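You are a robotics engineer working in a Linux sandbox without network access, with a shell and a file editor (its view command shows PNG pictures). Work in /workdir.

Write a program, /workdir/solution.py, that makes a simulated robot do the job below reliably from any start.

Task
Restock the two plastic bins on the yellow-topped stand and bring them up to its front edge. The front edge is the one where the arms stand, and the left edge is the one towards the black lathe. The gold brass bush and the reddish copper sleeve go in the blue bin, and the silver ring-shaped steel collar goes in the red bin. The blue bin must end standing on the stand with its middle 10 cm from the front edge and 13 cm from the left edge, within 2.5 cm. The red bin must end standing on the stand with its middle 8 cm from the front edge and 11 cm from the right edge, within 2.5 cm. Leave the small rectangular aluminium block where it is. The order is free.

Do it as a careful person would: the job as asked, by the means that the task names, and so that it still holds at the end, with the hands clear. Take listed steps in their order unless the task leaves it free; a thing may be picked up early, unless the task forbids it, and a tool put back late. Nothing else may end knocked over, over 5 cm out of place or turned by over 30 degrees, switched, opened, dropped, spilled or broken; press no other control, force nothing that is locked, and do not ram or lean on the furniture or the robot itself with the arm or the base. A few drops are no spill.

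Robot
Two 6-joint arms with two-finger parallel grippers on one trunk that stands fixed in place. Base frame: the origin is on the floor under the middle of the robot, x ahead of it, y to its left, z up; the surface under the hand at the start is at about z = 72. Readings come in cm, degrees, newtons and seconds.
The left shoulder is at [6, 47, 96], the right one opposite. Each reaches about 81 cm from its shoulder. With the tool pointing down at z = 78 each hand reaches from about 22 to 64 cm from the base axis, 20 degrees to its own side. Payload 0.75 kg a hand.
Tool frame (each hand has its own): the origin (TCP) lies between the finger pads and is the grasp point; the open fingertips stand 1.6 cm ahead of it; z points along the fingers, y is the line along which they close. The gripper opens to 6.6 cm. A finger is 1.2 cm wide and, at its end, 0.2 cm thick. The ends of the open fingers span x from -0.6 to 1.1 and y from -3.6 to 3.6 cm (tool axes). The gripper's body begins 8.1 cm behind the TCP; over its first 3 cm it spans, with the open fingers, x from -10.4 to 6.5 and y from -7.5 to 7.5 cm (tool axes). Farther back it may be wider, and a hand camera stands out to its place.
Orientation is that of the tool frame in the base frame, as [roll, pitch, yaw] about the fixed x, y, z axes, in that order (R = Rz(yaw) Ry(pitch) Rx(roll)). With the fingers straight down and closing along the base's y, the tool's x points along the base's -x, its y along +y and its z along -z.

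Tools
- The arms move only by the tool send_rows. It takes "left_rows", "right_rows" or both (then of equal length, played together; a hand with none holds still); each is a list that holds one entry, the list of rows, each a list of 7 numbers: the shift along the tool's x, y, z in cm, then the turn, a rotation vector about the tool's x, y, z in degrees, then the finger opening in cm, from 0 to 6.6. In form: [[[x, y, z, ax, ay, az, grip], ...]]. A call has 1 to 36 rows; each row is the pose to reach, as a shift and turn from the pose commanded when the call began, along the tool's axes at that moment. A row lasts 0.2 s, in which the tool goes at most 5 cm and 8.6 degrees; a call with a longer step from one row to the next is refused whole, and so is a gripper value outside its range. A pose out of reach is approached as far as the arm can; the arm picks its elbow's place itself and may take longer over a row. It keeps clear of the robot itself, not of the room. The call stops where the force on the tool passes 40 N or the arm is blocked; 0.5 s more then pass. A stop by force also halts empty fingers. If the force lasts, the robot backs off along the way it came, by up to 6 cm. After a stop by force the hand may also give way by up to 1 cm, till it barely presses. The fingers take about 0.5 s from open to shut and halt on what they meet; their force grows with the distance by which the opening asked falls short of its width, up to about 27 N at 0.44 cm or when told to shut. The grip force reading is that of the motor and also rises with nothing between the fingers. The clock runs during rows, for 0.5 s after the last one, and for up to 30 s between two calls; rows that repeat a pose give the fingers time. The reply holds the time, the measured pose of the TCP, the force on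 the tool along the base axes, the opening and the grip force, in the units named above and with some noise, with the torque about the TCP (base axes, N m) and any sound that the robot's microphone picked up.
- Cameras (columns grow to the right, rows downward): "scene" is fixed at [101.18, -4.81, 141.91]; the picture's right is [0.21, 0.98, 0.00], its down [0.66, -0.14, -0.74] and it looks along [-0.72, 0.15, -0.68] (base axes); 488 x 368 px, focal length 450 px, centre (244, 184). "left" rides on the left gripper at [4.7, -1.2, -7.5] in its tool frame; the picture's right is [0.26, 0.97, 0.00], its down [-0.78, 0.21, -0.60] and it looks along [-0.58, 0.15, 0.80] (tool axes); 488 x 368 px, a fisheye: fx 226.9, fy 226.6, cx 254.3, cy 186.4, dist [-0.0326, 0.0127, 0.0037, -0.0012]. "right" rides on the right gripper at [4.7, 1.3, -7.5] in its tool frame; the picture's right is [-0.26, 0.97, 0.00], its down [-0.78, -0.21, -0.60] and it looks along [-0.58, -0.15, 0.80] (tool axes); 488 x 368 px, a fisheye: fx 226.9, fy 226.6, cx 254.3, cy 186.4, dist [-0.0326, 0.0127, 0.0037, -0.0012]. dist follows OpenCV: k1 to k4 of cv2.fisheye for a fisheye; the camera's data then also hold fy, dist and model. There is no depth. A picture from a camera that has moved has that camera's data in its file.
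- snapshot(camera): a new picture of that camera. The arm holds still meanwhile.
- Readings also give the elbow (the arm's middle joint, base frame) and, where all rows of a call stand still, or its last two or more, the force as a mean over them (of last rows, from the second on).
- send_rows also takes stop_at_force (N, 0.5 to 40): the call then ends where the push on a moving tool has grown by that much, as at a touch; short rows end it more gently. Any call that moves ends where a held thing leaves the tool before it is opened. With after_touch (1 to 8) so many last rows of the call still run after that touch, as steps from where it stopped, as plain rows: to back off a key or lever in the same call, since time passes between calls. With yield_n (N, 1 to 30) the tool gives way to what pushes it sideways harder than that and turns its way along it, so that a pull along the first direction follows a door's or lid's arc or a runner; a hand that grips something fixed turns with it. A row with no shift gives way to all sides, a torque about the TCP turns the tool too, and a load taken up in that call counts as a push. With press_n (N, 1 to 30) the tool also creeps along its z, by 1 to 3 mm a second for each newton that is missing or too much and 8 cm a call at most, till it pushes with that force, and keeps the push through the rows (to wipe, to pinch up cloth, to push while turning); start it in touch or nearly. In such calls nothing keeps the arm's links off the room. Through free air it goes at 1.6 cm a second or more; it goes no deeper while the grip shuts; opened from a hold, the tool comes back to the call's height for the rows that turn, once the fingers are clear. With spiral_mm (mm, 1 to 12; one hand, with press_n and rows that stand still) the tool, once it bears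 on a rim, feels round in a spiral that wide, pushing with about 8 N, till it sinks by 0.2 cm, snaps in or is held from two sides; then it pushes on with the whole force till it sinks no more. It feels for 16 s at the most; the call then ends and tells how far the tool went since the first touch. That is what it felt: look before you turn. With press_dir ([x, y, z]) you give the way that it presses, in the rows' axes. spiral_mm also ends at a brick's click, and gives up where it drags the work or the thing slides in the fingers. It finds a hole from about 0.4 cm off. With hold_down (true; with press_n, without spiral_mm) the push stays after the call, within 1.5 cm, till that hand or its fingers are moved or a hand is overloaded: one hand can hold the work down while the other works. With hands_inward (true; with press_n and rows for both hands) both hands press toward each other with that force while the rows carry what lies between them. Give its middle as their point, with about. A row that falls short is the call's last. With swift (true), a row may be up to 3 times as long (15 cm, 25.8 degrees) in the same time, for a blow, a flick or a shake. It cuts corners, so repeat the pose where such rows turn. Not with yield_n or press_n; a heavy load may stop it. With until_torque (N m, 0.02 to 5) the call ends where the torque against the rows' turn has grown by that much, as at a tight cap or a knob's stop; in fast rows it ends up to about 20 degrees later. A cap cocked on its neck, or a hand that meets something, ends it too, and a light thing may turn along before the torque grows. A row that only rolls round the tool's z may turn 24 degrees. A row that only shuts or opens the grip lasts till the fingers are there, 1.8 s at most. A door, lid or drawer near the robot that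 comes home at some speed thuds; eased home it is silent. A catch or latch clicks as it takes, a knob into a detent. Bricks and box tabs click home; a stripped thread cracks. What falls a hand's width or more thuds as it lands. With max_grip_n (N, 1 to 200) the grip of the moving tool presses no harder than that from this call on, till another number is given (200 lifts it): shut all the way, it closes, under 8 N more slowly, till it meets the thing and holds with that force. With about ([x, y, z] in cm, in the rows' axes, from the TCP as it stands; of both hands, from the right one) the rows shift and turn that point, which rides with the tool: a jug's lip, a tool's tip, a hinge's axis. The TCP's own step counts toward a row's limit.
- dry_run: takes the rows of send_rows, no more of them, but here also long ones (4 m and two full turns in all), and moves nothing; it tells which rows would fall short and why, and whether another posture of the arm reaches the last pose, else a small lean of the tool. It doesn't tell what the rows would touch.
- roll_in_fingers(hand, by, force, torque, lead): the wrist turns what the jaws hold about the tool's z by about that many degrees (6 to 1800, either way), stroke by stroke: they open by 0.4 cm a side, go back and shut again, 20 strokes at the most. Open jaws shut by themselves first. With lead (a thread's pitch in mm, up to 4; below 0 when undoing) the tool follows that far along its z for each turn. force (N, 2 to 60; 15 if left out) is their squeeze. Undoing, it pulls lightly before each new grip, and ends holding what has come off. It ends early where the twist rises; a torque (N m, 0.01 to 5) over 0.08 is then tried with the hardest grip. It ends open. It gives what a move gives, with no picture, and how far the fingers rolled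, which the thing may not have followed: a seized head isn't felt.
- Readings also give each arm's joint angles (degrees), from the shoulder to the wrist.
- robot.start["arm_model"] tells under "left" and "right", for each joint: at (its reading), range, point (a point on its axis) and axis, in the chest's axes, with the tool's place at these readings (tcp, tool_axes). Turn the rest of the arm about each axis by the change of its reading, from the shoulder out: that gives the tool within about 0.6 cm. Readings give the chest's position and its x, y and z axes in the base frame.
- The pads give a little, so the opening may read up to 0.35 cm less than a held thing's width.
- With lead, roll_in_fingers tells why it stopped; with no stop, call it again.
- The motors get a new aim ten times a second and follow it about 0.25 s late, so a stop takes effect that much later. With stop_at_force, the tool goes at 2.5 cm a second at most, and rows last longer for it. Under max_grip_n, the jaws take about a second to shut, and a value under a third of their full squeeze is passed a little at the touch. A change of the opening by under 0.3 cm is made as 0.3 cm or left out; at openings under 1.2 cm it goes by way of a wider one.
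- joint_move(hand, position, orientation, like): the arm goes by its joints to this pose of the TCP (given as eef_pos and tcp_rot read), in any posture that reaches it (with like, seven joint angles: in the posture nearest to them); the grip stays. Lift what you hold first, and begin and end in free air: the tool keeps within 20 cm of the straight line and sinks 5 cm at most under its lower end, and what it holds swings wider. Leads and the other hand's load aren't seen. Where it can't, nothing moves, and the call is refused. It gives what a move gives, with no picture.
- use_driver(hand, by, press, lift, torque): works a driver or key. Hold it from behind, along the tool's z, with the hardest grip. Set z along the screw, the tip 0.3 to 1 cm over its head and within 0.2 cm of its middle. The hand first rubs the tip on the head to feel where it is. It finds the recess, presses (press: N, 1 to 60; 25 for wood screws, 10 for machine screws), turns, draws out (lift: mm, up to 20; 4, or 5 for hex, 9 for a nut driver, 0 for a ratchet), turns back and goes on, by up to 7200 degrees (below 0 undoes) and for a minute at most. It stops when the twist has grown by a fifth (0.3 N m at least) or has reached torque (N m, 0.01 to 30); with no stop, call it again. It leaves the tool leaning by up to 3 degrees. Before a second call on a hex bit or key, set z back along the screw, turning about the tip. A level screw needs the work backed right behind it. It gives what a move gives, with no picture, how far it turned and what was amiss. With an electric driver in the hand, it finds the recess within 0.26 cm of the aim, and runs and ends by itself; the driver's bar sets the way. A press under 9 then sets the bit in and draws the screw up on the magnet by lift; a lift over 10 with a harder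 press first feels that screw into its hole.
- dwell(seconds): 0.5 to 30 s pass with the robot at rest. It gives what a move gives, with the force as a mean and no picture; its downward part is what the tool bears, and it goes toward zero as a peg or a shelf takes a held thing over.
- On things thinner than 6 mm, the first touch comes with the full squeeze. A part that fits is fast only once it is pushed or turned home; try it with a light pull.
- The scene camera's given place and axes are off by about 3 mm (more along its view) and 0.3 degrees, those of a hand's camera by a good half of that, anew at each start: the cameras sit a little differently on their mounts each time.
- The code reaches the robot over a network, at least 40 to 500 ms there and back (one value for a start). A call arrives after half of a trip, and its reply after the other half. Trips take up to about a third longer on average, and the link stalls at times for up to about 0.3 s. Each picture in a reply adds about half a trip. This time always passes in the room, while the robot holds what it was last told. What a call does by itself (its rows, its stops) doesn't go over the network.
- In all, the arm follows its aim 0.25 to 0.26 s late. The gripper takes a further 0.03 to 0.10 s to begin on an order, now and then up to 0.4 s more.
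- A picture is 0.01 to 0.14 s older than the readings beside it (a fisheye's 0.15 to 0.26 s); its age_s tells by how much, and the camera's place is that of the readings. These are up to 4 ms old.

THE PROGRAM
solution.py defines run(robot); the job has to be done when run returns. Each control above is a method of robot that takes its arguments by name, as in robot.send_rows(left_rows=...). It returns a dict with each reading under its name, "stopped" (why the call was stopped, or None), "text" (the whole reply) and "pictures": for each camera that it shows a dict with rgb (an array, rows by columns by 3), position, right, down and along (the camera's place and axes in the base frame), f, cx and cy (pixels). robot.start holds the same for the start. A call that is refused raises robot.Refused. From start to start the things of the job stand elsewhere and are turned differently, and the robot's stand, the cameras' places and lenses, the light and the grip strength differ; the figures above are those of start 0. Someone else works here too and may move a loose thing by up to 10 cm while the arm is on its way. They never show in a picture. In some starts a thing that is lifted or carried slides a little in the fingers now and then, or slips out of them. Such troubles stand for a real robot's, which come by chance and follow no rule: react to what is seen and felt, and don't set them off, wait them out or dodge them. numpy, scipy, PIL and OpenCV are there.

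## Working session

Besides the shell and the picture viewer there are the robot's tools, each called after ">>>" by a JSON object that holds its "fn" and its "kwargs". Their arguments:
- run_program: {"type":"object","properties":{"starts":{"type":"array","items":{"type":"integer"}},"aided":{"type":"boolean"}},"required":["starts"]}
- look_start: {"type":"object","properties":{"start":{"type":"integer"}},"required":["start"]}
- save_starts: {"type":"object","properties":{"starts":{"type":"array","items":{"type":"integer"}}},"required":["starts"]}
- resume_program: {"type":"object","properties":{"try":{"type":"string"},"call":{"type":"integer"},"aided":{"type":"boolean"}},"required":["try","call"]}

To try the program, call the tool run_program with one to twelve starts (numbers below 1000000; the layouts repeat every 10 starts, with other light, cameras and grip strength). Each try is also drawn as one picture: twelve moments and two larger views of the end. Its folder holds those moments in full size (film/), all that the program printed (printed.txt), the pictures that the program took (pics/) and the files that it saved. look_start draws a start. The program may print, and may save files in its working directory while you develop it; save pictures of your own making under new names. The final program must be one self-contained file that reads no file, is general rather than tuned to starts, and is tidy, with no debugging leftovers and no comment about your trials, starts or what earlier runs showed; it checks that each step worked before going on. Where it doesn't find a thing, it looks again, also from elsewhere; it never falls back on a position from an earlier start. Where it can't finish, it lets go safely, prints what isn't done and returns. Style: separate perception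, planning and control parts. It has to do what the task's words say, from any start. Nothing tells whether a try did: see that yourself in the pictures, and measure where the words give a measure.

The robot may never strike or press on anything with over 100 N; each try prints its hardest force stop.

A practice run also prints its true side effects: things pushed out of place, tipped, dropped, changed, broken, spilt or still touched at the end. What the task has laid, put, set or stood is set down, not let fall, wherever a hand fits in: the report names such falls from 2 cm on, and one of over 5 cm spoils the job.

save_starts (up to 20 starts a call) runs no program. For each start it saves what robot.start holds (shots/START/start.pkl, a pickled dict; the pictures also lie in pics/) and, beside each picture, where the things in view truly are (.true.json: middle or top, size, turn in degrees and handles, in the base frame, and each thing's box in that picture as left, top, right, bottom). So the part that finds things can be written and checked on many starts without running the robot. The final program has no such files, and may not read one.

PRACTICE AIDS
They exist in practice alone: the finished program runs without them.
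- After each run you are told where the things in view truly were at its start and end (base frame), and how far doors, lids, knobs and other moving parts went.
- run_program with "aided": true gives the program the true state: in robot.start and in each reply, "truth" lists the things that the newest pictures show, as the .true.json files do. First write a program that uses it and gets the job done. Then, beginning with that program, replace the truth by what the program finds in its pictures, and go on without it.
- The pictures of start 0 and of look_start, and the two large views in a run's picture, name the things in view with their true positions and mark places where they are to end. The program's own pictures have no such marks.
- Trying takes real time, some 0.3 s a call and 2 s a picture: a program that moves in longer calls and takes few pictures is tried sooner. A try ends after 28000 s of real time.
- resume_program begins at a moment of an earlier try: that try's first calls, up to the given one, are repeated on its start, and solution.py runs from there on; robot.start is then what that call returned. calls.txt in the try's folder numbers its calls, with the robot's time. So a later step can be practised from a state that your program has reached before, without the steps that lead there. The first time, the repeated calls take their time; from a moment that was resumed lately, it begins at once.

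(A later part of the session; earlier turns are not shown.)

```bash
cd /workdir; wc -l src/*; cat src/c_planning.py
```

```text
  291 src/a_model.py
  442 src/b_perception.py
  586 src/c_planning.py
  253 src/d_control.py
  250 src/e_job.py
 1822 total


# =============================================================================
# Planning
# =============================================================================

STRETCH = 58.2                              # farthest planned distance from shoulder to wrist
YAW_RANGE = 120 * DEG                       # of a hand, either way from its middle heading
TIP_HEIGHT = 0.35                           # of the fingertips over the surface when gripping a part
RIM_DEPTH = 1.9                             # of the grasp point under a bin's rim
WALL_OPENING = 3.0
OVERHANG = 3.6                              # how far a bin may pass the stand's edge on its way
NEAR_ENOUGH = 1.2                           # of a bin to its goal
CELL = np.array([1.0, 1.5])                 # grid on which the bins' moves are planned
STRIDE = 1.5                                # between the waypoints of a carried bin
EASY_GRASP, BLOCKED = 3.2, 1e4              # costs
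MOVE_COST = 10                              # of each move of a bin
CAREFUL = ((1.7, False), (1.2, False))      # a moving bin's margin, and whether it may pass over the block
BOLD = ((1.5, True), (0.6, True))
WORKSPACE_MIDDLE = (43.0, 0.0)
SURVEY_PLACES = (                           # from the stand's middle: ahead, aside, up, degrees turned inward
    (-4, 17, 37, 105), (-10, 17, 35, 55), (9, 22, 38, 100), (0, 32, 30, 110))


@dataclass(frozen=True, eq=False)
class Pose:
    """A downward tool pose: the fingers close across the heading yaw and lean towards it."""
    point: np.ndarray
    yaw: float
    lean: float = 0.0

    @property
    def frame(self):
        c, s = np.cos(self.lean), np.sin(self.lean)
        return Frame(self.point, about_z(self.yaw) @ [[-c, 0, s], [0, 1, 0], [-s, 0, -c]])

    def shifted(self, shift):
        return replace(self, point=self.point + shift)

    def at_height(self, z):
        return replace(self, point=np.append(self.point[:2], z))


@dataclass(frozen=True)
class Grasp:
    hand: str
    pose: Pose
    opening: float
    cost: float


@dataclass(frozen=True)
class PartMove:
    """Put a part in its bin or, as a relay, where the other hand can take it."""
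    name: str
    grasp: Grasp
    relay: bool = False


@dataclass(frozen=True)
class BinMove:
    """Take a bin by a wall, square it to yaw and carry its foot along path, lift above the stand."""
    colour: str
    grasp: Grasp
    path: np.ndarray
    yaw: float
    lift: float
    moves_left: int


def other_hand(hand):
    return "left" if hand == "right" else "right"


def middle_heading(hand):
    return -SIDES[hand] * 45 * DEG


def hand_yaws(hand, yaw, period):
    """The headings within the wrist's range that equal yaw up to multiples of period."""
    turns = wrap(yaw - middle_heading(hand), period) + span(2 * np.pi, period)
    return middle_heading(hand) + turns[np.abs(turns) <= YAW_RANGE]


def wrist_twist(hand, pose):
    dx, dy, _ = pose.point - SHOULDERS[hand]
    return abs(wrap(pose.yaw - np.arctan2(dy, dx)))


def spare_reach(hand, pose, shifts=0.0):
    wrist = pose.frame.to_world([0, 0, -HAND_LENGTH]) + shifts
    return STRETCH - np.linalg.norm(wrist - SHOULDERS[hand], axis=-1)


def gripper_points(pose, opening, shifts=np.zeros(3)):
    points = np.unique(np.vstack(gripper_pieces(opening)), axis=0)
    return pose.frame.to_world(points[points[:, 2] > -9]) + shifts[..., None, :]


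def clearance(points, things, inside=None):
    """Least distance of a set of points from things; in the bin named inside, from its walls."""
    least = np.full(points.shape[:-2], 10.0)
    for thing in things:
        gap = -thing.gap(points) - WALL if thing.name == inside else thing.gap(points)
        above = points[..., 2] - thing.top + (0.6 if thing.name in BIN_SIZES else 0.0)
        least = np.minimum(least, np.maximum(gap, above).min(axis=-1))
    return least


def obstacles(world, *but):
    things = [PLATFORM, world.block, *world.bins.values(), *world.parts.values()]
    return [thing for thing in things if thing is not None and thing.name not in but]


def shortfall(value, wanted):
    return np.maximum(wanted - value, 0)


def disfavour(world, hand, pose):
    """How often grasps like this one have failed; the first time is put down to chance."""
    alike = [grasp.hand == hand and np.linalg.norm(pose.point - grasp.pose.point) < 3
             and np.hypot(pose.yaw - grasp.pose.yaw, 3 * (pose.lean - grasp.pose.lean)) < 28 * DEG
             for grasp in world.failed]
    return max(sum(alike) - 1, 0)


def nearest_cell(cells, point):
    return np.unravel_index(np.linalg.norm(cells - point, axis=-1).argmin(), cells.shape[:2])


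def cheapest_route(toll, allowed, cell, start, end):
    """A few straight legs between two cells of a grid of tolls per cm, as a list of cells."""
    nodes = np.argwhere(allowed)
    legs = nodes[None] - nodes[:, None]
    ground = np.dstack([toll, ~allowed]).astype(np.float32)
    costs = np.zeros(legs.shape[:2])
    shares = np.linspace(0, 1, 30)
    for share in shares:
        met = sample(ground, (nodes[:, None] + share * legs)[..., ::-1] + 0.5)
        costs += met[..., 0] + BLOCKED * (met[..., 1] > 0.3)
    costs = costs / len(shares) * np.linalg.norm(legs * cell, axis=-1) + 3.0
    first, last = (np.flatnonzero((nodes == node).all(axis=1))[0] for node in (start, end))
    _, towards_end = dijkstra(costs, indices=last, return_predecessors=True)
    route = [first]
    while route[-1] != last:
        route.append(towards_end[route[-1]])
    return [tuple(node) for node in nodes[route]]


# ---- Where the hands look from ----------------------------------------------

def within_reach(hand, pose):
    towards_shoulder = unit(SHOULDERS[hand] - pose.frame.to_world([0, 0, -HAND_LENGTH]))
    return pose.shifted(towards_shoulder * shortfall(spare_reach(hand, pose), 2.0))


def parking_pose(hand):
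    return Pose(np.array([28.0, 40.0 * SIDES[hand], 110.0]), middle_heading(hand))


def survey_pose(hand, stand, attempt):
    """A place high over the stand; each attempt looks from another one."""
    ahead, aside, height, turn = SURVEY_PLACES[attempt % len(SURVEY_PLACES)]
    x, y = WORKSPACE_MIDDLE if stand is None else stand.foot[:2]
    side = SIDES[hand]
    return within_reach(hand, Pose(np.array([x + ahead, y + side * aside, TOP + height]), -side * turn * DEG))


def inspection_pose(box, attempt):
    """A hand and a place from which its camera sees the floor of a bin: square to it at first, then turned."""
    hand = min(SIDES, key=lambda name: np.linalg.norm(box.foot - SHOULDERS[name]))
    yaw = middle_heading(hand) + wrap(box.yaw + attempt * 60 * DEG - middle_heading(hand), np.pi)
    return hand, within_reach(hand, Pose(box.foot + 21 * UP, yaw))


# ---- Parts ------------------------------------------------------------------

def grasp_pose(part, yaw, lean):
    """The pose that has the part's middle on the fingers' centre line, the tips just off the surface."""
    turned = Pose(np.zeros(3), yaw, lean).frame
    tip_height = TIP_HEIGHT + 0.5 * abs(np.sin(lean))
    middle = part.frame.origin
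    back = (middle[2] - part.foot[2] - tip_height) / np.cos(lean)
    return Pose(middle - turned.to_world([PAD_MIDDLE, 0, TIP - back]), yaw, lean)


def grip_width(part, yaw):
    skew = part.lying * (yaw - part.yaw)
    return 2 * part.radius * abs(np.cos(skew)) + part.length * abs(np.sin(skew))


def part_grasps(world, name, hand, max_cost=BLOCKED, but=(), under_way=None):
    """A hand's best grasp of a part for each heading, roomy and upright ones first.

    With a pose under way, those like it come first and the limits are looser.
    """
    part = world.parts[name]
    things, inside = obstacles(world, name, *but), world.bin_at(part.foot)
    yaws = hand_yaws(hand, part.yaw if part.lying else world.stand.yaw, 15 * DEG)
    least_spare, least_room = (-1.0, -0.3) if under_way else (0.0, 0.1)
    best = {}
    for yaw, lean in product(yaws, span(32 * DEG, 8 * DEG)):
        pose, width = grasp_pose(part, yaw, lean), grip_width(part, yaw)
        spare = spare_reach(hand, pose)
        for slack in (2.6, 1.8, 1.0) if spare > least_spare else ():
            room = min(clearance(gripper_points(pose, width + slack), things, inside), 0.7 * slack)
            cost = (abs(lean) / (16 * DEG) + 0.2 * wrist_twist(hand, pose) + 2 * shortfall(room, 1.8) ** 2
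                    + 0.15 * shortfall(spare, 2.0) + shortfall(spare, 0.0) + disfavour(world, hand, pose)
                    + part.lying * (np.sin(yaw - part.yaw) ** 2 + 2 * np.sin(2 * (yaw - part.yaw)) ** 2))
            if under_way:
                cost += abs(yaw - under_way.yaw) + 3 * abs(lean - under_way.lean)
            if room > least_room and cost < (best[yaw].cost if yaw in best else max_cost):
                best[yaw] = Grasp(hand, pose, min(width + slack, FULL_OPENING), cost)
    return sorted(best.values(), key=lambda grasp: grasp.cost)


def plan_grasp(world, name, hand, max_cost=BLOCKED, under_way=None):
    return next(iter(part_grasps(world, name, hand, max_cost, under_way=under_way)), None)


def release_opening(width):
    return width + 0.9


def berths(world, name, hand):
    """For each heading and lean: the pose in the middle of a part's bin, shifts from there, and their room."""
    box = world.bins[HOMES[name]]
    part = Part(name, box.foot + WALL * UP)
    contents = [other for other in world.parts.values() if other.name != name and box.gap(other.foot) < 0]
    shifts = grid(*(span(half - 3, 1.0) for half in box.half[:2])).reshape(-1, 3) @ box.frame.axes.T
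    for yaw, lean in product(hand_yaws(hand, box.yaw, 22.5 * DEG), (0, 10 * DEG, 18 * DEG)):
        pose = grasp_pose(part, yaw, lean)
        points = gripper_points(pose, release_opening(2 * part.radius), shifts)
        room = clearance(points, [PLATFORM, box, *contents], inside=box.name)
        for other in contents:
            room = np.minimum(room, other.gap(part.foot + shifts) - part.radius - 0.5)
        yield pose, shifts, room


def plan_berth(world, name, grasp, least_room):
    """Where the grasp sets the part down in its bin, or None if the hand doesn't reach in."""
    best_cost, best = BLOCKED, None
    for pose, shifts, room in berths(world, name, grasp.hand):
        spare = spare_reach(grasp.hand, pose, shifts)
        costs = (shortfall(room, 2.2) ** 2 + 0.2 * shortfall(spare, 2.0) + 0.2 * wrist_twist(grasp.hand, pose)
                 + 2 * abs(pose.lean - grasp.pose.lean)
                 + BLOCKED * ((room < least_room) | (spare < least_room - 1.0)))
        if costs.min() < best_cost:
            best_cost, best = costs.min(), pose.shifted(shifts[costs.argmin()])
    return best


def plan_rest(world, name, grasp, taker):
    """Where the grasp sets the part down on the stand, as it stood, so that the hand taker gets at it."""
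    part, half = world.parts[name], world.stand.half
    spots = world.stand.frame.to_world(grid(span(half[0] - 4, 1), span(half[1] - 4, 1), half[2])).reshape(-1, 3)
    things = obstacles(world, name)
    gaps = np.min([thing.gap(spots) for thing in things], axis=0)
    costs = (shortfall(gaps, 7.0) ** 2 + shortfall(-world.stand.gap(spots), 9.0)
             + shortfall(PLATFORM.gap(spots), 11.0) + 0.02 * np.linalg.norm(spots - part.foot, axis=1)
             + 3 * shortfall(spare_reach(taker, Pose(2 * UP, 0.0), spots), 2.0))
    best_cost, best = BLOCKED, None
    for yaw in hand_yaws(grasp.hand, 0.0, 30 * DEG):
        pose, shifts = grasp_pose(part, yaw, grasp.pose.lean), spots - part.foot
        room = clearance(gripper_points(pose, grasp.opening, shifts), things)
        unfit = (room < 1.2) | (gaps < 3.5) | (spare_reach(grasp.hand, pose, shifts) < 0)
        total = costs + wrist_twist(grasp.hand, pose) + BLOCKED * unfit
        if total.min() < best_cost:
            best_cost, best = total.min(), pose.shifted(shifts[total.argmin()])
    return best


def plan_lift(world, name, hand, pose, height):
    """Waypoints that raise a held part to a height, slanting in from the stand's edge where there is room."""
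    part, start = world.parts[name], pose.shifted(UP)
    shifts = grid(span(8, 2), span(8, 2), height - start.point[2]).reshape(-1, 3)
    ways = shifts[:, None] * np.linspace(0.1, 1, 10)[:, None]
    load = np.vstack([gripper_points(start, grip_width(part, pose.yaw)),
                      part.outline(part.foot - 100 * UP, 0.5)[0] + UP])
    room = clearance(load + ways[..., None, :], obstacles(world, name), world.bin_at(part.foot))
    slants = np.linalg.norm(shifts[:, :2], axis=1)
    costs = slants + shortfall(-world.stand.gap(part.foot + shifts), 11.0) ** 2
    for margin in (room, spare_reach(hand, start, ways)):
        costs += BLOCKED * (margin < np.minimum(margin[slants.argmin()], 2.5)).any(axis=1)
    return [start, start.shifted(shifts[costs.argmin()])]


def plan_carry(world, name, hand, start, end):
    """Waypoints for a carried part that keep it over the stand and off the wrong bin and the block."""
    half, step = world.stand.half, 2.5
    cells = world.stand.frame.to_world(grid(span(half[0], step), span(half[1], step), half[2]))
    toll = 1 + 0.2 * shortfall(-world.stand.gap(cells), 8.0)
    toll += 5 * shortfall(spare_reach(hand, Pose(UP * (start.point[2] - TOP), 0.0), cells), 0.0)
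    for thing in obstacles(world, HOMES[name], "platform", *PART_SIZES):
        toll += shortfall(thing.gap(cells), 4.0)
    ends = (nearest_cell(cells, pose.point) for pose in (start, end))
    route = cheapest_route(toll, np.ones(toll.shape, bool), step, *ends)
    points = [start.point, *(np.append(cells[cell][:2], end.point[2]) for cell in route[1:-1]), end.point]
    covered = np.cumsum(np.linalg.norm(np.diff(points, axis=0), axis=1) + 1e-6)
    return [Pose(point, start.yaw + share * (end.yaw - start.yaw), start.lean + share * (end.lean - start.lean))
            for point, share in zip(points[1:], covered / covered[-1])]


# ---- Bins -------------------------------------------------------------------

def wall_grasps(world, box):
    """The ways in which a hand can pinch one of a bin's walls."""
    for hand, quarter in product(SIDES, range(4)):
        out, along = (heading(box.yaw + turns * np.pi / 2) for turns in (quarter, quarter + 1))
        depth, width = box.half[quarter % 2], box.half[1 - quarter % 2]
        middle = box.foot + out * (depth - WALL / 2) + UP * (box.size[2] - RIM_DEPTH)
        inward = along * np.sign(along @ (SHOULDERS[hand] - middle))
        for yaw in hand_yaws(hand, box.yaw + (quarter + 1) * np.pi / 2, np.pi):
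            for lean, offset, cost in ((0, 0, 0), (12, 0, 1), (22, 0, 3), (22, width - 4.5, 7)):
                pose = Pose(middle + inward * offset, yaw, lean * DEG)
                cost += MOVE_COST * (1 + 2 * disfavour(world, hand, pose)) + (depth > width)
                yield Grasp(hand, pose, WALL_OPENING, cost)


def carried_along(pose, before, after):
    """A pose fixed to a box, after the box has moved."""
    point = (after.frame @ before.frame.inverse()).to_world(pose.point)
    return Pose(point, pose.yaw + wrap(after.yaw - before.yaw), pose.lean)


def room_around(box, things):
    rim = box.outline(box.foot + 100 * UP, 0.5)[0]
    return min(min(thing.gap(rim).min(), box.gap(thing.foot)) for thing in things)


def plan_stages(world, box, path):
    """A bin's places along a path, in stages that are each about as long as the bin has room at its start."""
    things = obstacles(world, "platform", box.name, *world.parts_in(box.name))
    stages, room_left, room = [], 0.0, room_around(box, things)
    for start, end in zip([box.foot, *path], path):
        for foot in np.linspace(start, end, int(np.linalg.norm(end - start) / STRIDE) + 2)[1:]:
            if not stages or room_left <= 0 < room:
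                stages.append([])
                room_left = room
            stages[-1].append(replace(box, foot=foot))
            room_left, room = room_left - STRIDE, room_around(stages[-1][-1], things)
    return stages


class Places:
    """The grid of places on the stand that one bin, set square, can be brought to."""

    def __init__(self, world, colour, margin, over_block):
        stand, box = world.stand, world.bins[colour]
        self.box = box
        self.square = replace(box, yaw=box.yaw - wrap(box.yaw - stand.yaw, np.pi / 2))
        self.half, self.half_now = (np.abs(about_z(b.yaw - stand.yaw)[:2, :2]) @ box.half[:2]
                                    for b in (self.square, box))
        here = stand.frame.to_local(box.foot)[:2]
        limits = np.maximum(stand.half[:2] - self.half + OVERHANG, np.abs(here) + 0.01)
        lines = [start + span(60, step) for start, step in zip(here, CELL)]
        self.lines = [line[np.abs(line) <= limit] for line, limit in zip(lines, limits)]
        self.feet = stand.frame.to_world(grid(*self.lines, stand.half[2]))
        self.shifts = self.feet - box.foot
        self.travel = np.linalg.norm(self.shifts, axis=-1)
        self.start = nearest_cell(self.feet, box.foot)
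        arrived = world.miss(colour) <= NEAR_ENOUGH
        self.goal = self.start if arrived else nearest_cell(self.feet, world.goal(colour))
        self.fixed = [PLATFORM] + [part for part in world.parts.values() if not world.bin_at(part.foot)]
        self.passable = np.all([self._keeps(thing, 2 * margin if isinstance(thing, Part) else margin)
                                for thing in self.fixed], axis=0)
        self.restful = self.passable.copy()
        if world.block is not None:
            self.fixed.append(world.block)
            self.restful &= self._keeps(world.block, margin)
        if not over_block:
            self.passable = self.restful

    def gaps(self, thing):
        """The bin's distance from a thing, at each place."""
        axes = self.square.frame.axes
        offsets = np.abs((thing.foot - self.feet) @ axes)[..., :2]
        if isinstance(thing, Box):
            extent = (np.abs(axes.T @ thing.frame.axes) @ thing.half)[:2]
        else:
            extent = np.hypot(thing.radius, thing.lying * thing.length / 2)
        return (offsets - extent - self.square.half[:2]).max(axis=-1)

    def _keeps(self, thing, margin):
        """Where the bin keeps the margin from a thing, or at first at least gets no closer to it."""
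        gaps = self.gaps(thing)
        return (gaps >= margin) | ((gaps >= gaps[self.start] - 0.1) & (self.travel < 12))

    def workable(self, grasp):
        """The places at which a grasp of the squared bin is in reach and clear of the fixed things."""
        cells = self.passable & (spare_reach(grasp.hand, grasp.pose, self.shifts) > 0)
        points = gripper_points(grasp.pose, grasp.opening, self.shifts[cells])
        cells[cells] = clearance(points, self.fixed) > 0.8
        return cells


class Shunter:
    """Plans how the two bins get past each other. Its arrays are indexed [blue x, blue y, red x, red y]."""

    def __init__(self, world, margin, over_block):
        self.world, self.over_block = world, over_block
        self.places = {colour: Places(world, colour, margin, over_block) for colour in BIN_SIZES}
        blue, red = self.places["blue"], self.places["red"]
        self.start = blue.start + red.start
        gaps = self._gaps("blue", np.zeros(2), blue.half)
        near_start = self.spread("blue", blue.travel) + self.spread("red", red.travel) < 12
        self.apart = (gaps >= margin) | ((gaps >= gaps[self.start] - 0.1) & near_start)
        self.restful = self.apart & self.spread("blue", blue.restful) & self.spread("red", red.restful)
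        self.options = [option for colour, places in self.places.items()
                        for grasp in wall_grasps(world, places.square)
                        if (option := self._option(colour, grasp))]

    @staticmethod
    def spread(colour, cells):
        return cells[:, :, None, None] if colour == "blue" else cells[None, None]

    def _other(self, colour):
        return self.places["red" if colour == "blue" else "blue"]

    def _now(self, colour, states):
        """The cells of one bin in an array of states, with the other bin where it stands."""
        return states[:, :, self.start[2], self.start[3]] if colour == "blue" else states[self.start[:2]]

    def _gaps(self, colour, offset, half):
        """In each state, the other bin's distance from a rectangle that rides with this one."""
        own, other = self.places[colour], self._other(colour)
        extent = np.where(other.travel[..., None] < 0.1, other.half_now, other.half)
        dx, dy = (np.abs(own.lines[k][:, None] + offset[k] - other.lines[k]) - half[k] for k in (0, 1))
        gaps = np.maximum(dx[:, None, :, None] - extent[..., 0], dy[None, :, None, :] - extent[..., 1])
        return gaps if colour == "blue" else gaps.transpose(2, 3, 0, 1)

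    def _option(self, colour, grasp):
        """The states in which a grasp works, and which of them one move by it joins."""
        cells = self.places[colour].workable(grasp)
        if not cells.any():
            return None
        offset = ((grasp.pose.point - self.places[colour].box.foot) @ self.world.stand.frame.axes)[:2]
        fingers = np.abs(about_z(grasp.pose.yaw - self.world.stand.yaw)[:2, :2]) @ (3.2, 4.0)
        free = self.apart & self.spread(colour, cells) & (self._gaps(colour, offset, fingers) > 0)
        neighbours = np.zeros((3, 3, 3, 3), bool)
        own_axes = np.s_[:, :, 1, 1] if colour == "blue" else np.s_[1, 1]
        neighbours[own_axes] = ndimage.generate_binary_structure(2, 1)
        states = np.flatnonzero(free).astype(np.int32)
        return colour, grasp, states, ndimage.label(free, neighbours)[0].ravel()[states]

    def _if_set_down(self, colour, costs):
        """The costs after setting a bin down, allowing for a miss of one cell."""
        return ndimage.maximum_filter(costs, self.spread(colour, np.ones((3, 3))).shape, mode="nearest")

    def at_goal(self, colour):
        cells = np.zeros(self.places[colour].travel.shape, bool)
        cells[self.places[colour].goal] = True
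        return self.spread(colour, ndimage.maximum_filter(cells, 3))

    def _costs_to_reach(self, wanted):
        """For each state, the cost of the moves that lead to a wanted one."""
        costs = np.where(wanted & self.restful, 0, BLOCKED).astype(np.int16)
        for _ in range(8):
            before = costs.copy()
            landed = {colour: self._if_set_down(colour, before).ravel() for colour in self.places}
            for colour, grasp, states, groups in self.options:
                cheapest = np.full(groups.max(initial=0) + 1, BLOCKED, np.int16)
                np.minimum.at(cheapest, groups, landed[colour][states])
                costs.ravel()[states] = np.minimum(costs.ravel()[states], cheapest[groups] + grasp.cost)
            costs[~self.restful] = BLOCKED
            if costs[self.start] == before[self.start] < BLOCKED or np.array_equal(costs, before):
                break
        return costs

    def first_move(self, wanted):
        """The first of the cheapest moves to a wanted state, or None."""
        costs = self._costs_to_reach(wanted)
        landed = {colour: self._now(colour, self._if_set_down(colour, costs)) for colour in self.places}
        best_total, best = BLOCKED, None
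        for colour, grasp, states, groups in self.options:
            labels = np.zeros(costs.shape, np.int32)
            labels.ravel()[states] = groups
            region = self._now(colour, labels) == (labels[self.start] or -1)
            totals = np.where(region & (self.places[colour].travel > 0.1), landed[colour] + grasp.cost, BLOCKED)
            if totals.min() < best_total:
                best_total, best = totals.min(), (colour, grasp, region, totals == totals.min())
        return best and self._move(*best, moves_left=int(best_total - best[1].cost) // MOVE_COST)

    def _move(self, colour, grasp, region, ends, moves_left):
        """The move through a region of places to the best of some ends, by a roomy way."""
        places, goal = self.places[colour], self.world.goal(colour)
        room = np.min([places.gaps(thing) for thing in (*places.fixed, self._other(colour).box)], axis=0)
        overhang = (np.abs(grid(*places.lines))[..., :2] + places.half - self.world.stand.half[:2]).max(axis=-1)
        toll = 1 + 0.5 * shortfall(np.maximum(room, 0), 4.0) ** 2 + 0.3 * np.maximum(overhang, 0)
        detour = places.travel + np.linalg.norm(places.feet - goal, axis=-1) + 2 * toll
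        detour -= 2 * np.minimum(ndimage.distance_transform_edt(np.pad(ends, 1))[1:-1, 1:-1], 3)
        handiest = np.unravel_index(np.where(ends, detour, np.inf).argmin(), ends.shape)
        end = places.goal if ends[places.goal] else handiest
        route = cheapest_route(toll, region, CELL, places.start, end)
        last = goal if end == nearest_cell(places.feet, goal) else places.feet[end]
        path = np.array([*(places.feet[cell] for cell in route[1:-1]), last])
        grasp = replace(grasp, pose=carried_along(grasp.pose, places.square, places.box))
        return BinMove(colour, grasp, path, places.square.yaw, 4.7 if self.over_block else 1.5, moves_left)


def stocking_states(shunter, name, hand, max_cost):
    """The states of the bins in which a hand can both take a part and reach into its bin."""
    world, home = shunter.world, shunter.places[HOMES[name]]
    takes, puts = np.zeros(shunter.apart.shape, bool), np.zeros(home.travel.shape, bool)
    if world.bin_at(world.parts[name].foot):
        return takes
    for grasp in part_grasps(world, name, hand, max_cost - 0.7, but=BIN_SIZES):
        blue, red = (clearance(gripper_points(grasp.pose, grasp.opening, -places.shifts), [places.square])
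                     for places in shunter.places.values())
        takes |= shunter.spread("blue", blue > 1.3) & shunter.spread("red", red > 1.3)
    takes[shunter.start] = False
    for pose, shifts, room in berths(world, name, hand) if takes.any() else ():
        puts |= (spare_reach(hand, pose, home.shifts[:, :, None] + shifts[room > 1.3]) > 0.2).any(axis=-1)
    return takes & shunter.spread(HOMES[name], puts)


# ---- The next step ----------------------------------------------------------

def open_grasps(world, max_cost):
    """(name, grasp) for the parts that are still to be stocked, the easiest first."""
    pairs = [(name, grasp) for name, hand in product(world.loose_parts(), SIDES)
             if (grasp := plan_grasp(world, name, hand, max_cost))]
    return sorted(pairs, key=lambda pair: pair[1].cost)


def after_resting(world, name, rest):
    """The world as it will be once the pose rest has set a part down."""
    part = world.parts[name]
    foot = part.foot + rest.point - grasp_pose(part, rest.yaw, rest.lean).point
    return replace(world, parts={**world.parts, name: replace(part, foot=foot)})


def plan_relay(world, grasps, max_cost):
    """Of these grasps, one that passes a part on to the hand that doesn't reach it; or None."""
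    for name, grasp in grasps:
        taker = other_hand(grasp.hand)
        if plan_grasp(world, name, taker, max_cost):
            continue
        rest = plan_rest(world, name, grasp, taker)
        if (rest and plan_grasp(after_resting(world, name, rest), name, taker, max_cost)
                and plan_berth(world, name, replace(grasp, hand=taker), 1.0)):
            return PartMove(name, grasp, relay=True)
    return None


def plan_stocking(world, max_cost, least_room, manners):
    """The next step towards having the parts in their bins, within these limits; or None."""
    grasps = open_grasps(world, max_cost)
    for name, grasp in grasps:
        if plan_berth(world, name, grasp, least_room):
            return PartMove(name, grasp)
    relay = plan_relay(world, grasps, max_cost)
    for manner in manners if world.loose_parts() else ():
        shunter = Shunter(world, *manner)
        states = [stocking_states(shunter, *pair, max_cost) for pair in product(world.loose_parts(), SIDES)]
        move = shunter.first_move(np.any(states, axis=0))
        if move:
            return relay if relay and move.moves_left > 0 else move
    return relay


def plan_clearing(world):
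    """A move of a part out of a tight spot into the open, or None."""
    for name, grasp in open_grasps(world, BLOCKED):
        rest = plan_rest(world, name, grasp, other_hand(grasp.hand))
        if rest and np.linalg.norm(rest.point - grasp.pose.point) > 4:
            return PartMove(name, grasp, relay=True)
    return None


def plan_delivery(world):
    """The next step towards having the bins at their goals, or None."""
    if all(world.miss(colour) <= NEAR_ENOUGH for colour in world.bins):
        return None
    for manner in CAREFUL + BOLD:
        shunter = Shunter(world, *manner)
        move = shunter.first_move(shunter.at_goal("blue") & shunter.at_goal("red"))
        if move:
            return move
    return None


def plan_step(world):
    """The next move: stocking comes before delivery, and roomy ways before tight ones."""
    return (plan_stocking(world, EASY_GRASP, 1.0, CAREFUL) or plan_stocking(world, BLOCKED, 0.5, CAREFUL)
            or plan_clearing(world) or plan_stocking(world, BLOCKED, 0.5, BOLD) or plan_delivery(world))
```

```bash
cd /workdir; cat src/e_job.py
```

```text
# =============================================================================
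# The job
# =============================================================================

MAX_ROUNDS = 40
MAX_SETBACKS = 10                           # in a row
MOVED, TURNED = 1.8, 12 * DEG               # a thing found this far off calls for a new plan


class Job:
    def __init__(self, robot):
        self.robot = robot
        readings = dict(robot.start)
        self.arms = {hand: Arm(robot, hand, readings) for hand in SIDES}
        self.eyes = Eyes(robot, self.arms)
        self.world = World()
        self.working_hand = "left"

    def take_turn(self, hand):
        """Clears the other arm away and returns this hand's arm."""
        idle = other_hand(hand)
        self.arms[idle].travel(parking_pose(idle))
        self.working_hand = hand
        return self.arms[hand]

    def reach_over(self, grasp):
        arm = self.take_turn(grasp.hand)
        arm.get_in_step()
        arm.open(grasp.opening)
        arm.travel(grasp.pose)
        return arm

    def park(self):
        for hand in (self.working_hand, other_hand(self.working_hand)):
            with suppress(Setback):
                self.arms[hand].unload()
                self.arms[hand].travel(parking_pose(hand))

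    # ---- Looking ------------------------------------------------------------

    def look(self, *cameras):
        """New views; the bins' places and the hands' biases are brought up to date from them."""
        views = self.eyes.look(*cameras)
        if self.world.stand is None:
            self.world.stand = find_stand(list(views.values()))
        if self.world.stand is None:
            raise Setback("the stand isn't in sight")
        if "scene" in views:
            for box in find_bins(list(views.values()), self.world).values():
                self.world.put_bin(box)
        else:
            align(list(views.values()), {"stand": self.world.stand, **self.world.bins}, [])
        self.eyes.true_hands(views)
        return views

    def note(self, things):
        self.world.block = things.pop("block", self.world.block)
        self.world.parts.update(things)

    def survey(self, first_place):
        """Finds everything anew, from further places as long as something is missing."""
        world = self.world
        world.forget_parts(None)
        for attempt in range(len(SURVEY_PLACES)):
            for hand in (self.working_hand, other_hand(self.working_hand)):
                self.arms[hand].travel(survey_pose(hand, world.stand, first_place + attempt))
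            self.note(find_small_things(self.look("scene", *SIDES).values(), world))
            if not world.missing():
                return
        self.inspect_bins(first_place)

    def inspect_bins(self, attempt):
        """Looks down into each bin to see what is in it."""
        world = self.world
        for colour in list(world.bins):
            hand, pose = inspection_pose(world.bins[colour], attempt)
            self.take_turn(hand).travel(pose)
            things = find_small_things([self.look("scene", hand)[hand]], world, world.parts_in(colour))
            world.forget_parts(colour)
            self.note({name: thing for name, thing in things.items() if world.bin_at(thing.foot) == colour})

    # ---- Parts --------------------------------------------------------------

    def close_in_on_part(self, arm, name, grasp):
        """Comes down by stages, with a look at each, till the part is between the fingers."""
        world = self.world
        for height in (9.0, 4.0, 0.0, 0.0, 0.0):
            arm.move(grasp.pose.shifted((height + 3) * UP), grasp.pose.shifted(height * UP))
            view = self.look(arm.hand, *["scene"] * (height > 5))[arm.hand]
            part = find_again(view, world, world.parts[name], MOVED if height else 1.2)
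            if part is None:
                del world.parts[name]
                raise Setback(f"the {name} isn't where it was seen")
            world.parts[name] = part
            miss = arm.tool.to_local(grasp_pose(part, grasp.pose.yaw, grasp.pose.lean).point)
            if height == 0 and np.all(np.abs(miss) < (0.35, 0.7, 0.5)):
                return grasp
            grasp = plan_grasp(world, name, arm.hand, under_way=grasp.pose)
            if grasp is None:
                raise Setback(f"the {arm.hand} hand doesn't get at the {name}")
            if abs(grasp.opening - arm.opening) > 0.3:
                arm.open(grasp.opening)
        raise Setback(f"the {arm.hand} hand doesn't line up with the {name}")

    def carry_part(self, arm, step, grasp):
        """Lifts the held part, takes it to its place with a fresh look there, and lowers it."""
        world, name, hand = self.world, step.name, arm.hand
        arm.move(*plan_lift(world, name, hand, arm.pose, CARRY_HEIGHT))
        for looks in range(4):
            arm.check_hold()
            target = (plan_rest(world, name, grasp, other_hand(hand)) if step.relay
                      else plan_berth(world, name, grasp, least_room=0.0))
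            target = target or plan_rest(world, name, grasp, hand) or grasp.pose
            over = target.at_height(CARRY_HEIGHT)
            if looks and np.linalg.norm(over.point - arm.pose.point) < 2 * MOVED:
                break
            arm.move(*plan_carry(world, name, hand, arm.pose, over), speed=STEADY)
            self.look("scene", hand)
        arm.move(over)
        arm.set_down(target)
        arm.check_hold()

    def move_part(self, step):
        world, name = self.world, step.name
        arm = self.reach_over(step.grasp)
        grasp = self.close_in_on_part(arm, name, step.grasp)
        part = world.parts[name]
        arm.grip(*(grip_width(part, grasp.pose.yaw + turn) for turn in span(45 * DEG, 15 * DEG)))
        try:
            self.carry_part(arm, step, grasp)
        except Setback:
            del world.parts[name]
            raise
        foot = arm.tool.to_world([PAD_MIDDLE, 0, 1])
        world.parts[name] = replace(part, foot=np.append(foot[:2], resting_height(world, foot)))
        arm.let_go()

    # ---- Bins ---------------------------------------------------------------

    def check_bins(self, arm):
        """Looks whether the bins stand about where they are thought to; returns the hand's view."""
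        expected = list(self.world.bins.values())
        view = self.look("scene", arm.hand)[arm.hand]
        for box in expected:
            change = box.frame.change_to(self.world.bins[box.name].frame)
            if np.linalg.norm(change[:3]) > MOVED or np.linalg.norm(change[3:]) > TURNED:
                raise Setback(f"the {box.name} bin isn't where it was expected")
        return view

    def close_in_on_wall(self, arm, colour, pose):
        """Comes down by stages, with a look at each, till the bin's wall is between the fingers."""
        planned, target = self.world.bins[colour], pose
        for height in (RIM_DEPTH + TIP + 2.0, 0.0, 0.0):
            arm.move(target.shifted((height + 3) * UP), target.shifted(height * UP))
            self.check_bins(arm)
            target = carried_along(pose, planned, self.world.bins[colour])
            if height == 0 and np.all(np.abs(arm.tool.to_local(target.point)) < (1.0, 0.8, 0.8)):
                return
            if height > 0:
                arm.move(target.shifted(height * UP))
        raise Setback(f"the {arm.hand} hand doesn't line up with the {colour} bin")

    def watch_hold(self, arm, colour, views):
        """Adds a view from the hand to the earlier ones and checks that its bin sits as before."""
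        arm.check_hold()
        views.append(self.eyes.look(arm.hand)[arm.hand])
        if has_slid(colour, views):
            raise Setback(f"the {colour} bin has slid in the fingers")

    def carry_bin(self, arm, step, path, first_view):
        """Lifts the held bin, takes it along the path with an eye on the hold, and sets it down."""
        box, views = self.world.bins[step.colour], [first_view]
        hold = replace(arm.pose, point=arm.tool.origin).at_height(step.grasp.pose.point[2])
        lifted = hold.shifted(step.lift * UP)
        arm.lift(lifted)
        self.watch_hold(arm, step.colour, views)
        for stage in plan_stages(self.world, replace(box, yaw=step.yaw), path):
            arm.move(*[carried_along(lifted, box, place) for place in stage], speed=STEADY)
            self.world.put_bin(stage[-1])
            self.watch_hold(arm, step.colour, views)
        arm.set_down(arm.pose.at_height(hold.point[2]))

    def move_bin(self, step):
        arm = self.reach_over(step.grasp)
        self.close_in_on_wall(arm, step.colour, step.grasp.pose)
        arm.grip(WALL)
        view = self.check_bins(arm)
        for path in (step.path, step.path[-1:], step.path[-1:]):
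            self.carry_bin(arm, step, path, view)
            view = self.check_bins(arm)
            if np.linalg.norm(self.world.bins[step.colour].foot - path[-1]) < NEAR_ENOUGH / 2:
                break
        arm.let_go()

    # ---- The whole ----------------------------------------------------------

    def left_to_do(self):
        world = self.world
        parts = [f"the {name} isn't in the {HOMES[name]} bin" for name in HOMES if not world.is_stocked(name)]
        bins = [f"the {colour} bin isn't at its place" for colour in BIN_SIZES
                if colour not in world.bins or world.miss(colour) > 1.5 * NEAR_ENOUGH]
        return ", ".join(parts + bins)

    def do_round(self, first_place):
        """Looks and does the next step; returns whether the job was seen to be done."""
        self.arms[self.working_hand].unload()
        self.survey(first_place)
        if len(self.world.bins) < len(BIN_SIZES):
            raise Setback("a bin isn't in sight")
        step = plan_step(self.world)
        if step is None:
            self.inspect_bins(first_place)
            if self.left_to_do():
                raise Setback(self.left_to_do())
            return True
        try:
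            if isinstance(step, PartMove):
                self.move_part(step)
            else:
                self.move_bin(step)
        except Setback:
            self.world.failed.append(step.grasp)
            raise
        return False

    def work(self):
        setbacks = 0
        for _ in range(MAX_ROUNDS):
            try:
                if setbacks == MAX_SETBACKS or self.do_round(max(setbacks - 1, 0)):
                    return
                setbacks = 0
            except Setback as setback:
                print(f"Looking again: {setback}")
                setbacks += 1

    def run(self):
        try:
            self.park()
            self.work()
        finally:
            self.park()
            left = self.left_to_do()
            print(f"Not done: {left}." if left else "Both bins are stocked and stand at the front edge.")


def run(robot):
    Job(robot).run()
```

```bash
cd /workdir; cat src/d_control.py; diff dev/final_v4.py <(cat src/a_model.py src/b_perception.py src/c_planning.py src/d_control.py src/e_job.py); cat dev/build.sh
```

```text
# =============================================================================
# Control
# =============================================================================

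TRAVEL_HEIGHT = TOP + 15.0                  # the empty hand clears everything here
CARRY_HEIGHT = TOP + 12.8                   # a held part clears the bins' rims here
BRISK, STEADY, GENTLE = 4.0, 2.2, 1.2       # cm per row
ROW_SHIFT, ROW_TURN, ROWS_PER_CALL = 4.9, 8.4 * DEG, 36
FULL_STRETCH = 58.8                         # from shoulder to wrist
SHUT = 0.12                                 # fingers closer than this hold nothing
BORNE = 11.0                                # N; more upward force than friction alone reads
OFF_COURSE = 3.0                            # a move that ends farther off has met something


class Setback(Exception):
    """A step didn't go as planned."""


def poses_between(start, end, speed):
    turn = np.hypot(end.yaw - start.yaw, end.lean - start.lean)
    count = int(max(np.linalg.norm(end.point - start.point) / speed, turn / (7.5 * DEG))) + 1
    steps = np.linspace([*start.point, start.yaw, start.lean], [*end.point, end.yaw, end.lean], count + 1)
    return [Pose(step[:3], *step[3:]) for step in steps[1:]]


def frames_between(start, end):
    change = start.change_to(end)
    count = int(max(np.linalg.norm(change[:3]) / ROW_SHIFT, np.linalg.norm(change[3:]) / ROW_TURN)) + 1
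    return [start.nudged(change * k / count) for k in range(1, count + 1)]


def swung(frame, pivot, turn):
    """A frame turned by a rotation vector about a pivot."""
    rotation = Rotation.from_rotvec(turn)
    return Frame(pivot + rotation.apply(frame.origin - pivot), rotation.as_matrix() @ frame.axes)


def wrist_of(frame):
    return frame.to_world([0, 0, -HAND_LENGTH])


class Friction:
    """Leads an arm's aim by as much as its sticky joints will trail it."""

    def __init__(self, hand):
        self.shoulder = SHOULDERS[hand]
        self.backward = np.full(3, 0.5)     # per joint: 0 after its angle has grown, 1 after it has shrunk

    def joint_angles(self, frame):
        """The arm's heading, the upper arm's angle from upright, and the elbow's bend."""
        x, y, z = wrist_of(frame) - self.shoulder
        cosine = (x * x + y * y + z * z - UPPER_ARM ** 2 - FOREARM ** 2) / (2 * UPPER_ARM * FOREARM)
        bend = np.arccos(np.clip(cosine, -1, 1))
        return np.array([np.arctan2(y, x), np.arctan2(np.hypot(x, y), z) - bend / 2, bend])

    def lead(self, before, aim):
        """The command that brings the tool from the frame before to the frame aim."""
        angles = self.joint_angles(aim)
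        self.backward = np.clip(self.backward - (angles - self.joint_angles(before)) / (0.4 * DEG), 0, 1)
        radius = np.linalg.norm((aim.origin - self.shoulder)[:2])
        swing, lift, bend = ([-0.15, 0.25, 0.0] + self.backward * [0.3, 0.043 * radius, 1.0]) * DEG
        hinge = heading(angles[0] + np.pi / 2)
        elbow = self.shoulder + UPPER_ARM * (np.sin(angles[1]) * heading(angles[0]) + np.cos(angles[1]) * UP)
        aim = swung(aim, wrist_of(aim), hinge * (0.47 * bend - 0.15 * DEG))
        aim = swung(aim, elbow, -hinge * bend)
        return swung(aim, self.shoulder, -hinge * lift - UP * swing)


class Arm:
    """One arm with its gripper. Poses given to it are true ones: it makes up for the readings' bias."""

    def __init__(self, robot, hand, readings):
        self.robot, self.hand, self.readings = robot, hand, readings
        self.friction = Friction(hand)
        self.bias = np.zeros(6)             # from the tool as read to the tool as seen
        self.opening = FULL_OPENING
        self.taken_at = None                # the pose at which the fingers took what they hold
        self._start_from_readings()

    @property
    def as_read(self):
        turn = Rotation.from_euler("xyz", self.readings[f"{self.hand}_tcp_rot"], degrees=True)
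        return Frame(np.array(self.readings[f"{self.hand}_eef_pos"], float), turn.as_matrix())

    @property
    def tool(self):
        return self.as_read.nudged(self.bias)

    @property
    def width(self):
        return self.readings[f"{self.hand}_gripper_width"]

    @property
    def is_holding(self):
        return self.taken_at is not None and self.width > SHUT

    def pieces(self):
        """The gripper and the links as convex sets of points."""
        tool, elbow = self.tool, self.readings[f"{self.hand}_elbow"]
        joints = [tool.to_world([0, 0, -14]), wrist_of(tool), elbow, SHOULDERS[self.hand]]
        ball = 4.8 * unit(block_of_points(*[(-1, 0, 1)] * 3))
        links = [centre + ball for a, b in zip(joints, joints[1:]) for centre in np.linspace(a, b, 8)]
        return [tool.to_world(piece) for piece in gripper_pieces(self.width)] + links

    def _start_from_readings(self):
        """The robot's commanded pose is unknown at the start and after a stop; the readings stand in."""
        self.command = self.aim = self.as_read
        self.in_step = False
        across, along = self.tool.axes[:, 1], self.tool.axes[:, 2]
        arm_heading = self.friction.joint_angles(self.as_read)[0]
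        yaw = arm_heading + wrap(np.arctan2(-across[0], across[1]) - arm_heading)
        self.pose = Pose(self.tool.origin, yaw, np.arcsin(along @ heading(yaw)))

    def get_in_step(self):
        """A joint move on the spot makes the commanded pose known; a stop of either arm resets that pose."""
        orientation = Rotation.from_matrix(self.command.axes).as_euler("xyz", degrees=True)
        with suppress(self.robot.Refused):
            self.readings.update(self.robot.joint_move(
                hand=self.hand, position=self.command.origin.tolist(), orientation=orientation.tolist(),
                like=self.readings[f"{self.hand}_joint angles"]))
            self.in_step = True

    def _aim_for(self, pose):
        """What the readings should be at a pose; at full stretch the hand leans outward."""
        aim = pose.frame.nudged(-self.bias)
        outward = wrist_of(aim) - SHOULDERS[self.hand]
        lean = max(np.linalg.norm(outward) - FULL_STRETCH, 0) / HAND_LENGTH
        return swung(aim, aim.origin, lean * unit(np.cross(aim.axes[:, 2], outward)))

    def _send(self, commands):
        for first in range(0, len(commands), ROWS_PER_CALL):
            batch = commands[first:first + ROWS_PER_CALL]
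            steps = [Frame().change_to(self.command.inverse() @ frame) for frame in batch]
            rows = np.array([[*step[:3], *step[3:] / DEG, self.opening] for step in steps])
            try:
                self.readings.update(self.robot.send_rows(**{f"{self.hand}_rows": [rows.tolist()]}))
            except self.robot.Refused as refusal:
                raise Setback(f"a move of the {self.hand} arm was refused: {refusal}") from refusal
            self.command = batch[-1]
            if self.readings["stopped"]:
                self._start_from_readings()
                raise Setback(f"the {self.hand} arm was stopped: {self.readings['stopped']}")

    def _follow(self, path):
        commands = [self.command]
        for pose in path:
            before, self.aim = self.aim, self._aim_for(pose)
            commands += frames_between(commands[-1], self.friction.lead(before, self.aim))
        self._send(commands[1:] + commands[-1:])
        self.pose = path[-1]
        if self.in_step and np.linalg.norm(self.as_read.origin - self.aim.origin) > OFF_COURSE:
            self._start_from_readings()
            raise Setback(f"the {self.hand} arm didn't get where it was sent")

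    def _stopped_by_friction(self):
        """A stretched arm's friction reads as a large force, also high over everything it could touch."""
        return ("force" in (self.readings.get("stopped") or "") and spare_reach(self.hand, self.pose) < 2.5
                and self.pose.point[2] > CARRY_HEIGHT - 1.5)

    def move(self, *waypoints, speed=GENTLE, retries=2):
        """Goes through the waypoints in straight lines and comes to rest."""
        legs = zip((self.pose, *waypoints), waypoints)
        path = [pose for start, end in legs for pose in poses_between(start, end, speed)]
        try:
            self._follow(path)
        except Setback:
            if not (retries and self._stopped_by_friction()):
                raise
            self.get_in_step()
            reached = np.argmin([np.linalg.norm(pose.point - self.pose.point) for pose in path])
            self.move(*path[reached:], speed=speed, retries=retries - 1)

    def rise(self):
        if self.pose.point[2] < TRAVEL_HEIGHT:
            self.move(self.pose.at_height(TRAVEL_HEIGHT), speed=STEADY)
        if not self.in_step:
            self.get_in_step()

    def travel(self, pose):
        """Goes to a pose, or to the place over it that is clear of everything."""
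        self.rise()
        pose = pose.at_height(max(pose.point[2], TRAVEL_HEIGHT))
        if np.abs(self.pose.frame.change_to(pose.frame)).max() > 0.01:
            self.move(pose, speed=BRISK)

    def open(self, opening):
        self.opening, self.taken_at = min(opening, FULL_OPENING), None
        self._send([self.command] * 2)

    def grip(self, *widths):
        """Shuts the fingers on a thing that has one of these widths, or one in between."""
        self.open(0.0)
        if not max(min(widths) - 0.6, SHUT) < self.width < max(widths) + 0.6:
            raise Setback(f"the {self.hand} fingers got no proper hold")
        self.taken_at = self.pose

    def check_hold(self):
        if not self.is_holding:
            raise Setback(f"the {self.hand} hand has lost its load")

    def lift(self, pose):
        """Goes up to a pose and a little outward, so that the frictions of shoulder and elbow don't add up."""
        self.move(pose.shifted(0.25 * unit((pose.point - SHOULDERS[self.hand]) * [1, 1, 0])))

    def set_down(self, pose):
        """Lowers the load to a pose, at last by small steps, and only till something is felt to bear it."""
        for height in (1.5, 1.0, 0.5, 0.0):
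            if pose.point[2] + height < self.pose.point[2] - 0.1:
                self.move(pose.shifted(height * UP))
                if self.readings[f"{self.hand}_contact_force"][2] > BORNE:
                    return

    def let_go(self):
        if self.opening == 0:
            self.open(max(release_opening(self.width), WALL_OPENING))
        self.rise()

    def unload(self):
        """Empties the hand: a part that it still holds goes back to where it was, a bin straight down."""
        if self.is_holding:
            if self.width > 3 * WALL:
                self.travel(self.taken_at)
            with suppress(Setback):
                self.set_down(self.pose.at_height(self.taken_at.point[2]))
        self.let_go()


class Eyes:
    """Takes pictures and learns from them where the hands truly are."""

    def __init__(self, robot, arms):
        self.robot, self.arms = robot, arms
        pictures = robot.start["pictures"]
        self.casts = {camera: colour_cast(picture) for camera, picture in pictures.items()}
        self.mounts = {hand: arm.as_read.inverse() @ camera_frame(pictures[hand]) for hand, arm in arms.items()}

    def look(self, *cameras):
        pieces = [piece for arm in self.arms.values() for piece in arm.pieces()]
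        views = {}
        for camera in cameras:
            picture = self.robot.snapshot(camera=camera)["pictures"][camera]
            arm = self.arms.get(camera)
            frame = arm.tool @ self.mounts[camera] if arm else camera_frame(picture)
            views[camera] = View(picture, frame, self.casts[camera], pieces)
        return views

    def true_hands(self, views):
        """Takes over the camera poses of views that have been aligned."""
        for hand in views.keys() & self.arms.keys():
            arm = self.arms[hand]
            arm.bias = arm.as_read.change_to(views[hand].frame @ self.mounts[hand].inverse())
1005a1006,1020
> def plan_lift(world, name, hand, pose, height):
>     """Waypoints that raise a held part to a height, slanting in from the stand's edge where there is room."""
>     part, start = world.parts[name], pose.shifted(UP)
>     shifts = grid(span(8, 2), span(8, 2), height - start.point[2]).reshape(-1, 3)
>     ways = shifts[:, None] * np.linspace(0.1, 1, 10)[:, None]
>     load = np.vstack([gripper_points(start, grip_width(part, pose.yaw)),
>                       part.outline(part.foot - 100 * UP, 0.5)[0] + UP])
>     room = clearance(load + ways[..., None, :], obstacles(world, name), world.bin_at(part.foot))
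>     slants = np.linalg.norm(shifts[:, :2], axis=1)
>     costs = slants + shortfall(-world.stand.gap(part.foot + shifts), 11.0) ** 2
>     for margin in (room, spare_reach(hand, start, ways)):
>         costs += BLOCKED * (margin < np.minimum(margin[slants.argmin()], 2.5)).any(axis=1)
>     return [start, start.shifted(shifts[costs.argmin()])]
> 
> 
1667c1682
<         arm.move(arm.pose.at_height(CARRY_HEIGHT))
---
>         arm.move(*plan_lift(world, name, hand, arm.pose, CARRY_HEIGHT))
#!/bin/bash
cd /workdir; cat src/[a-e]_*.py > dev/sol.py
if [ "$1" = dbg ]; then cat dev/sol.py dev/dbg_tail.py > solution.py; fi
if [ "$1" = final ]; then cp dev/sol.py solution.py; fi
```

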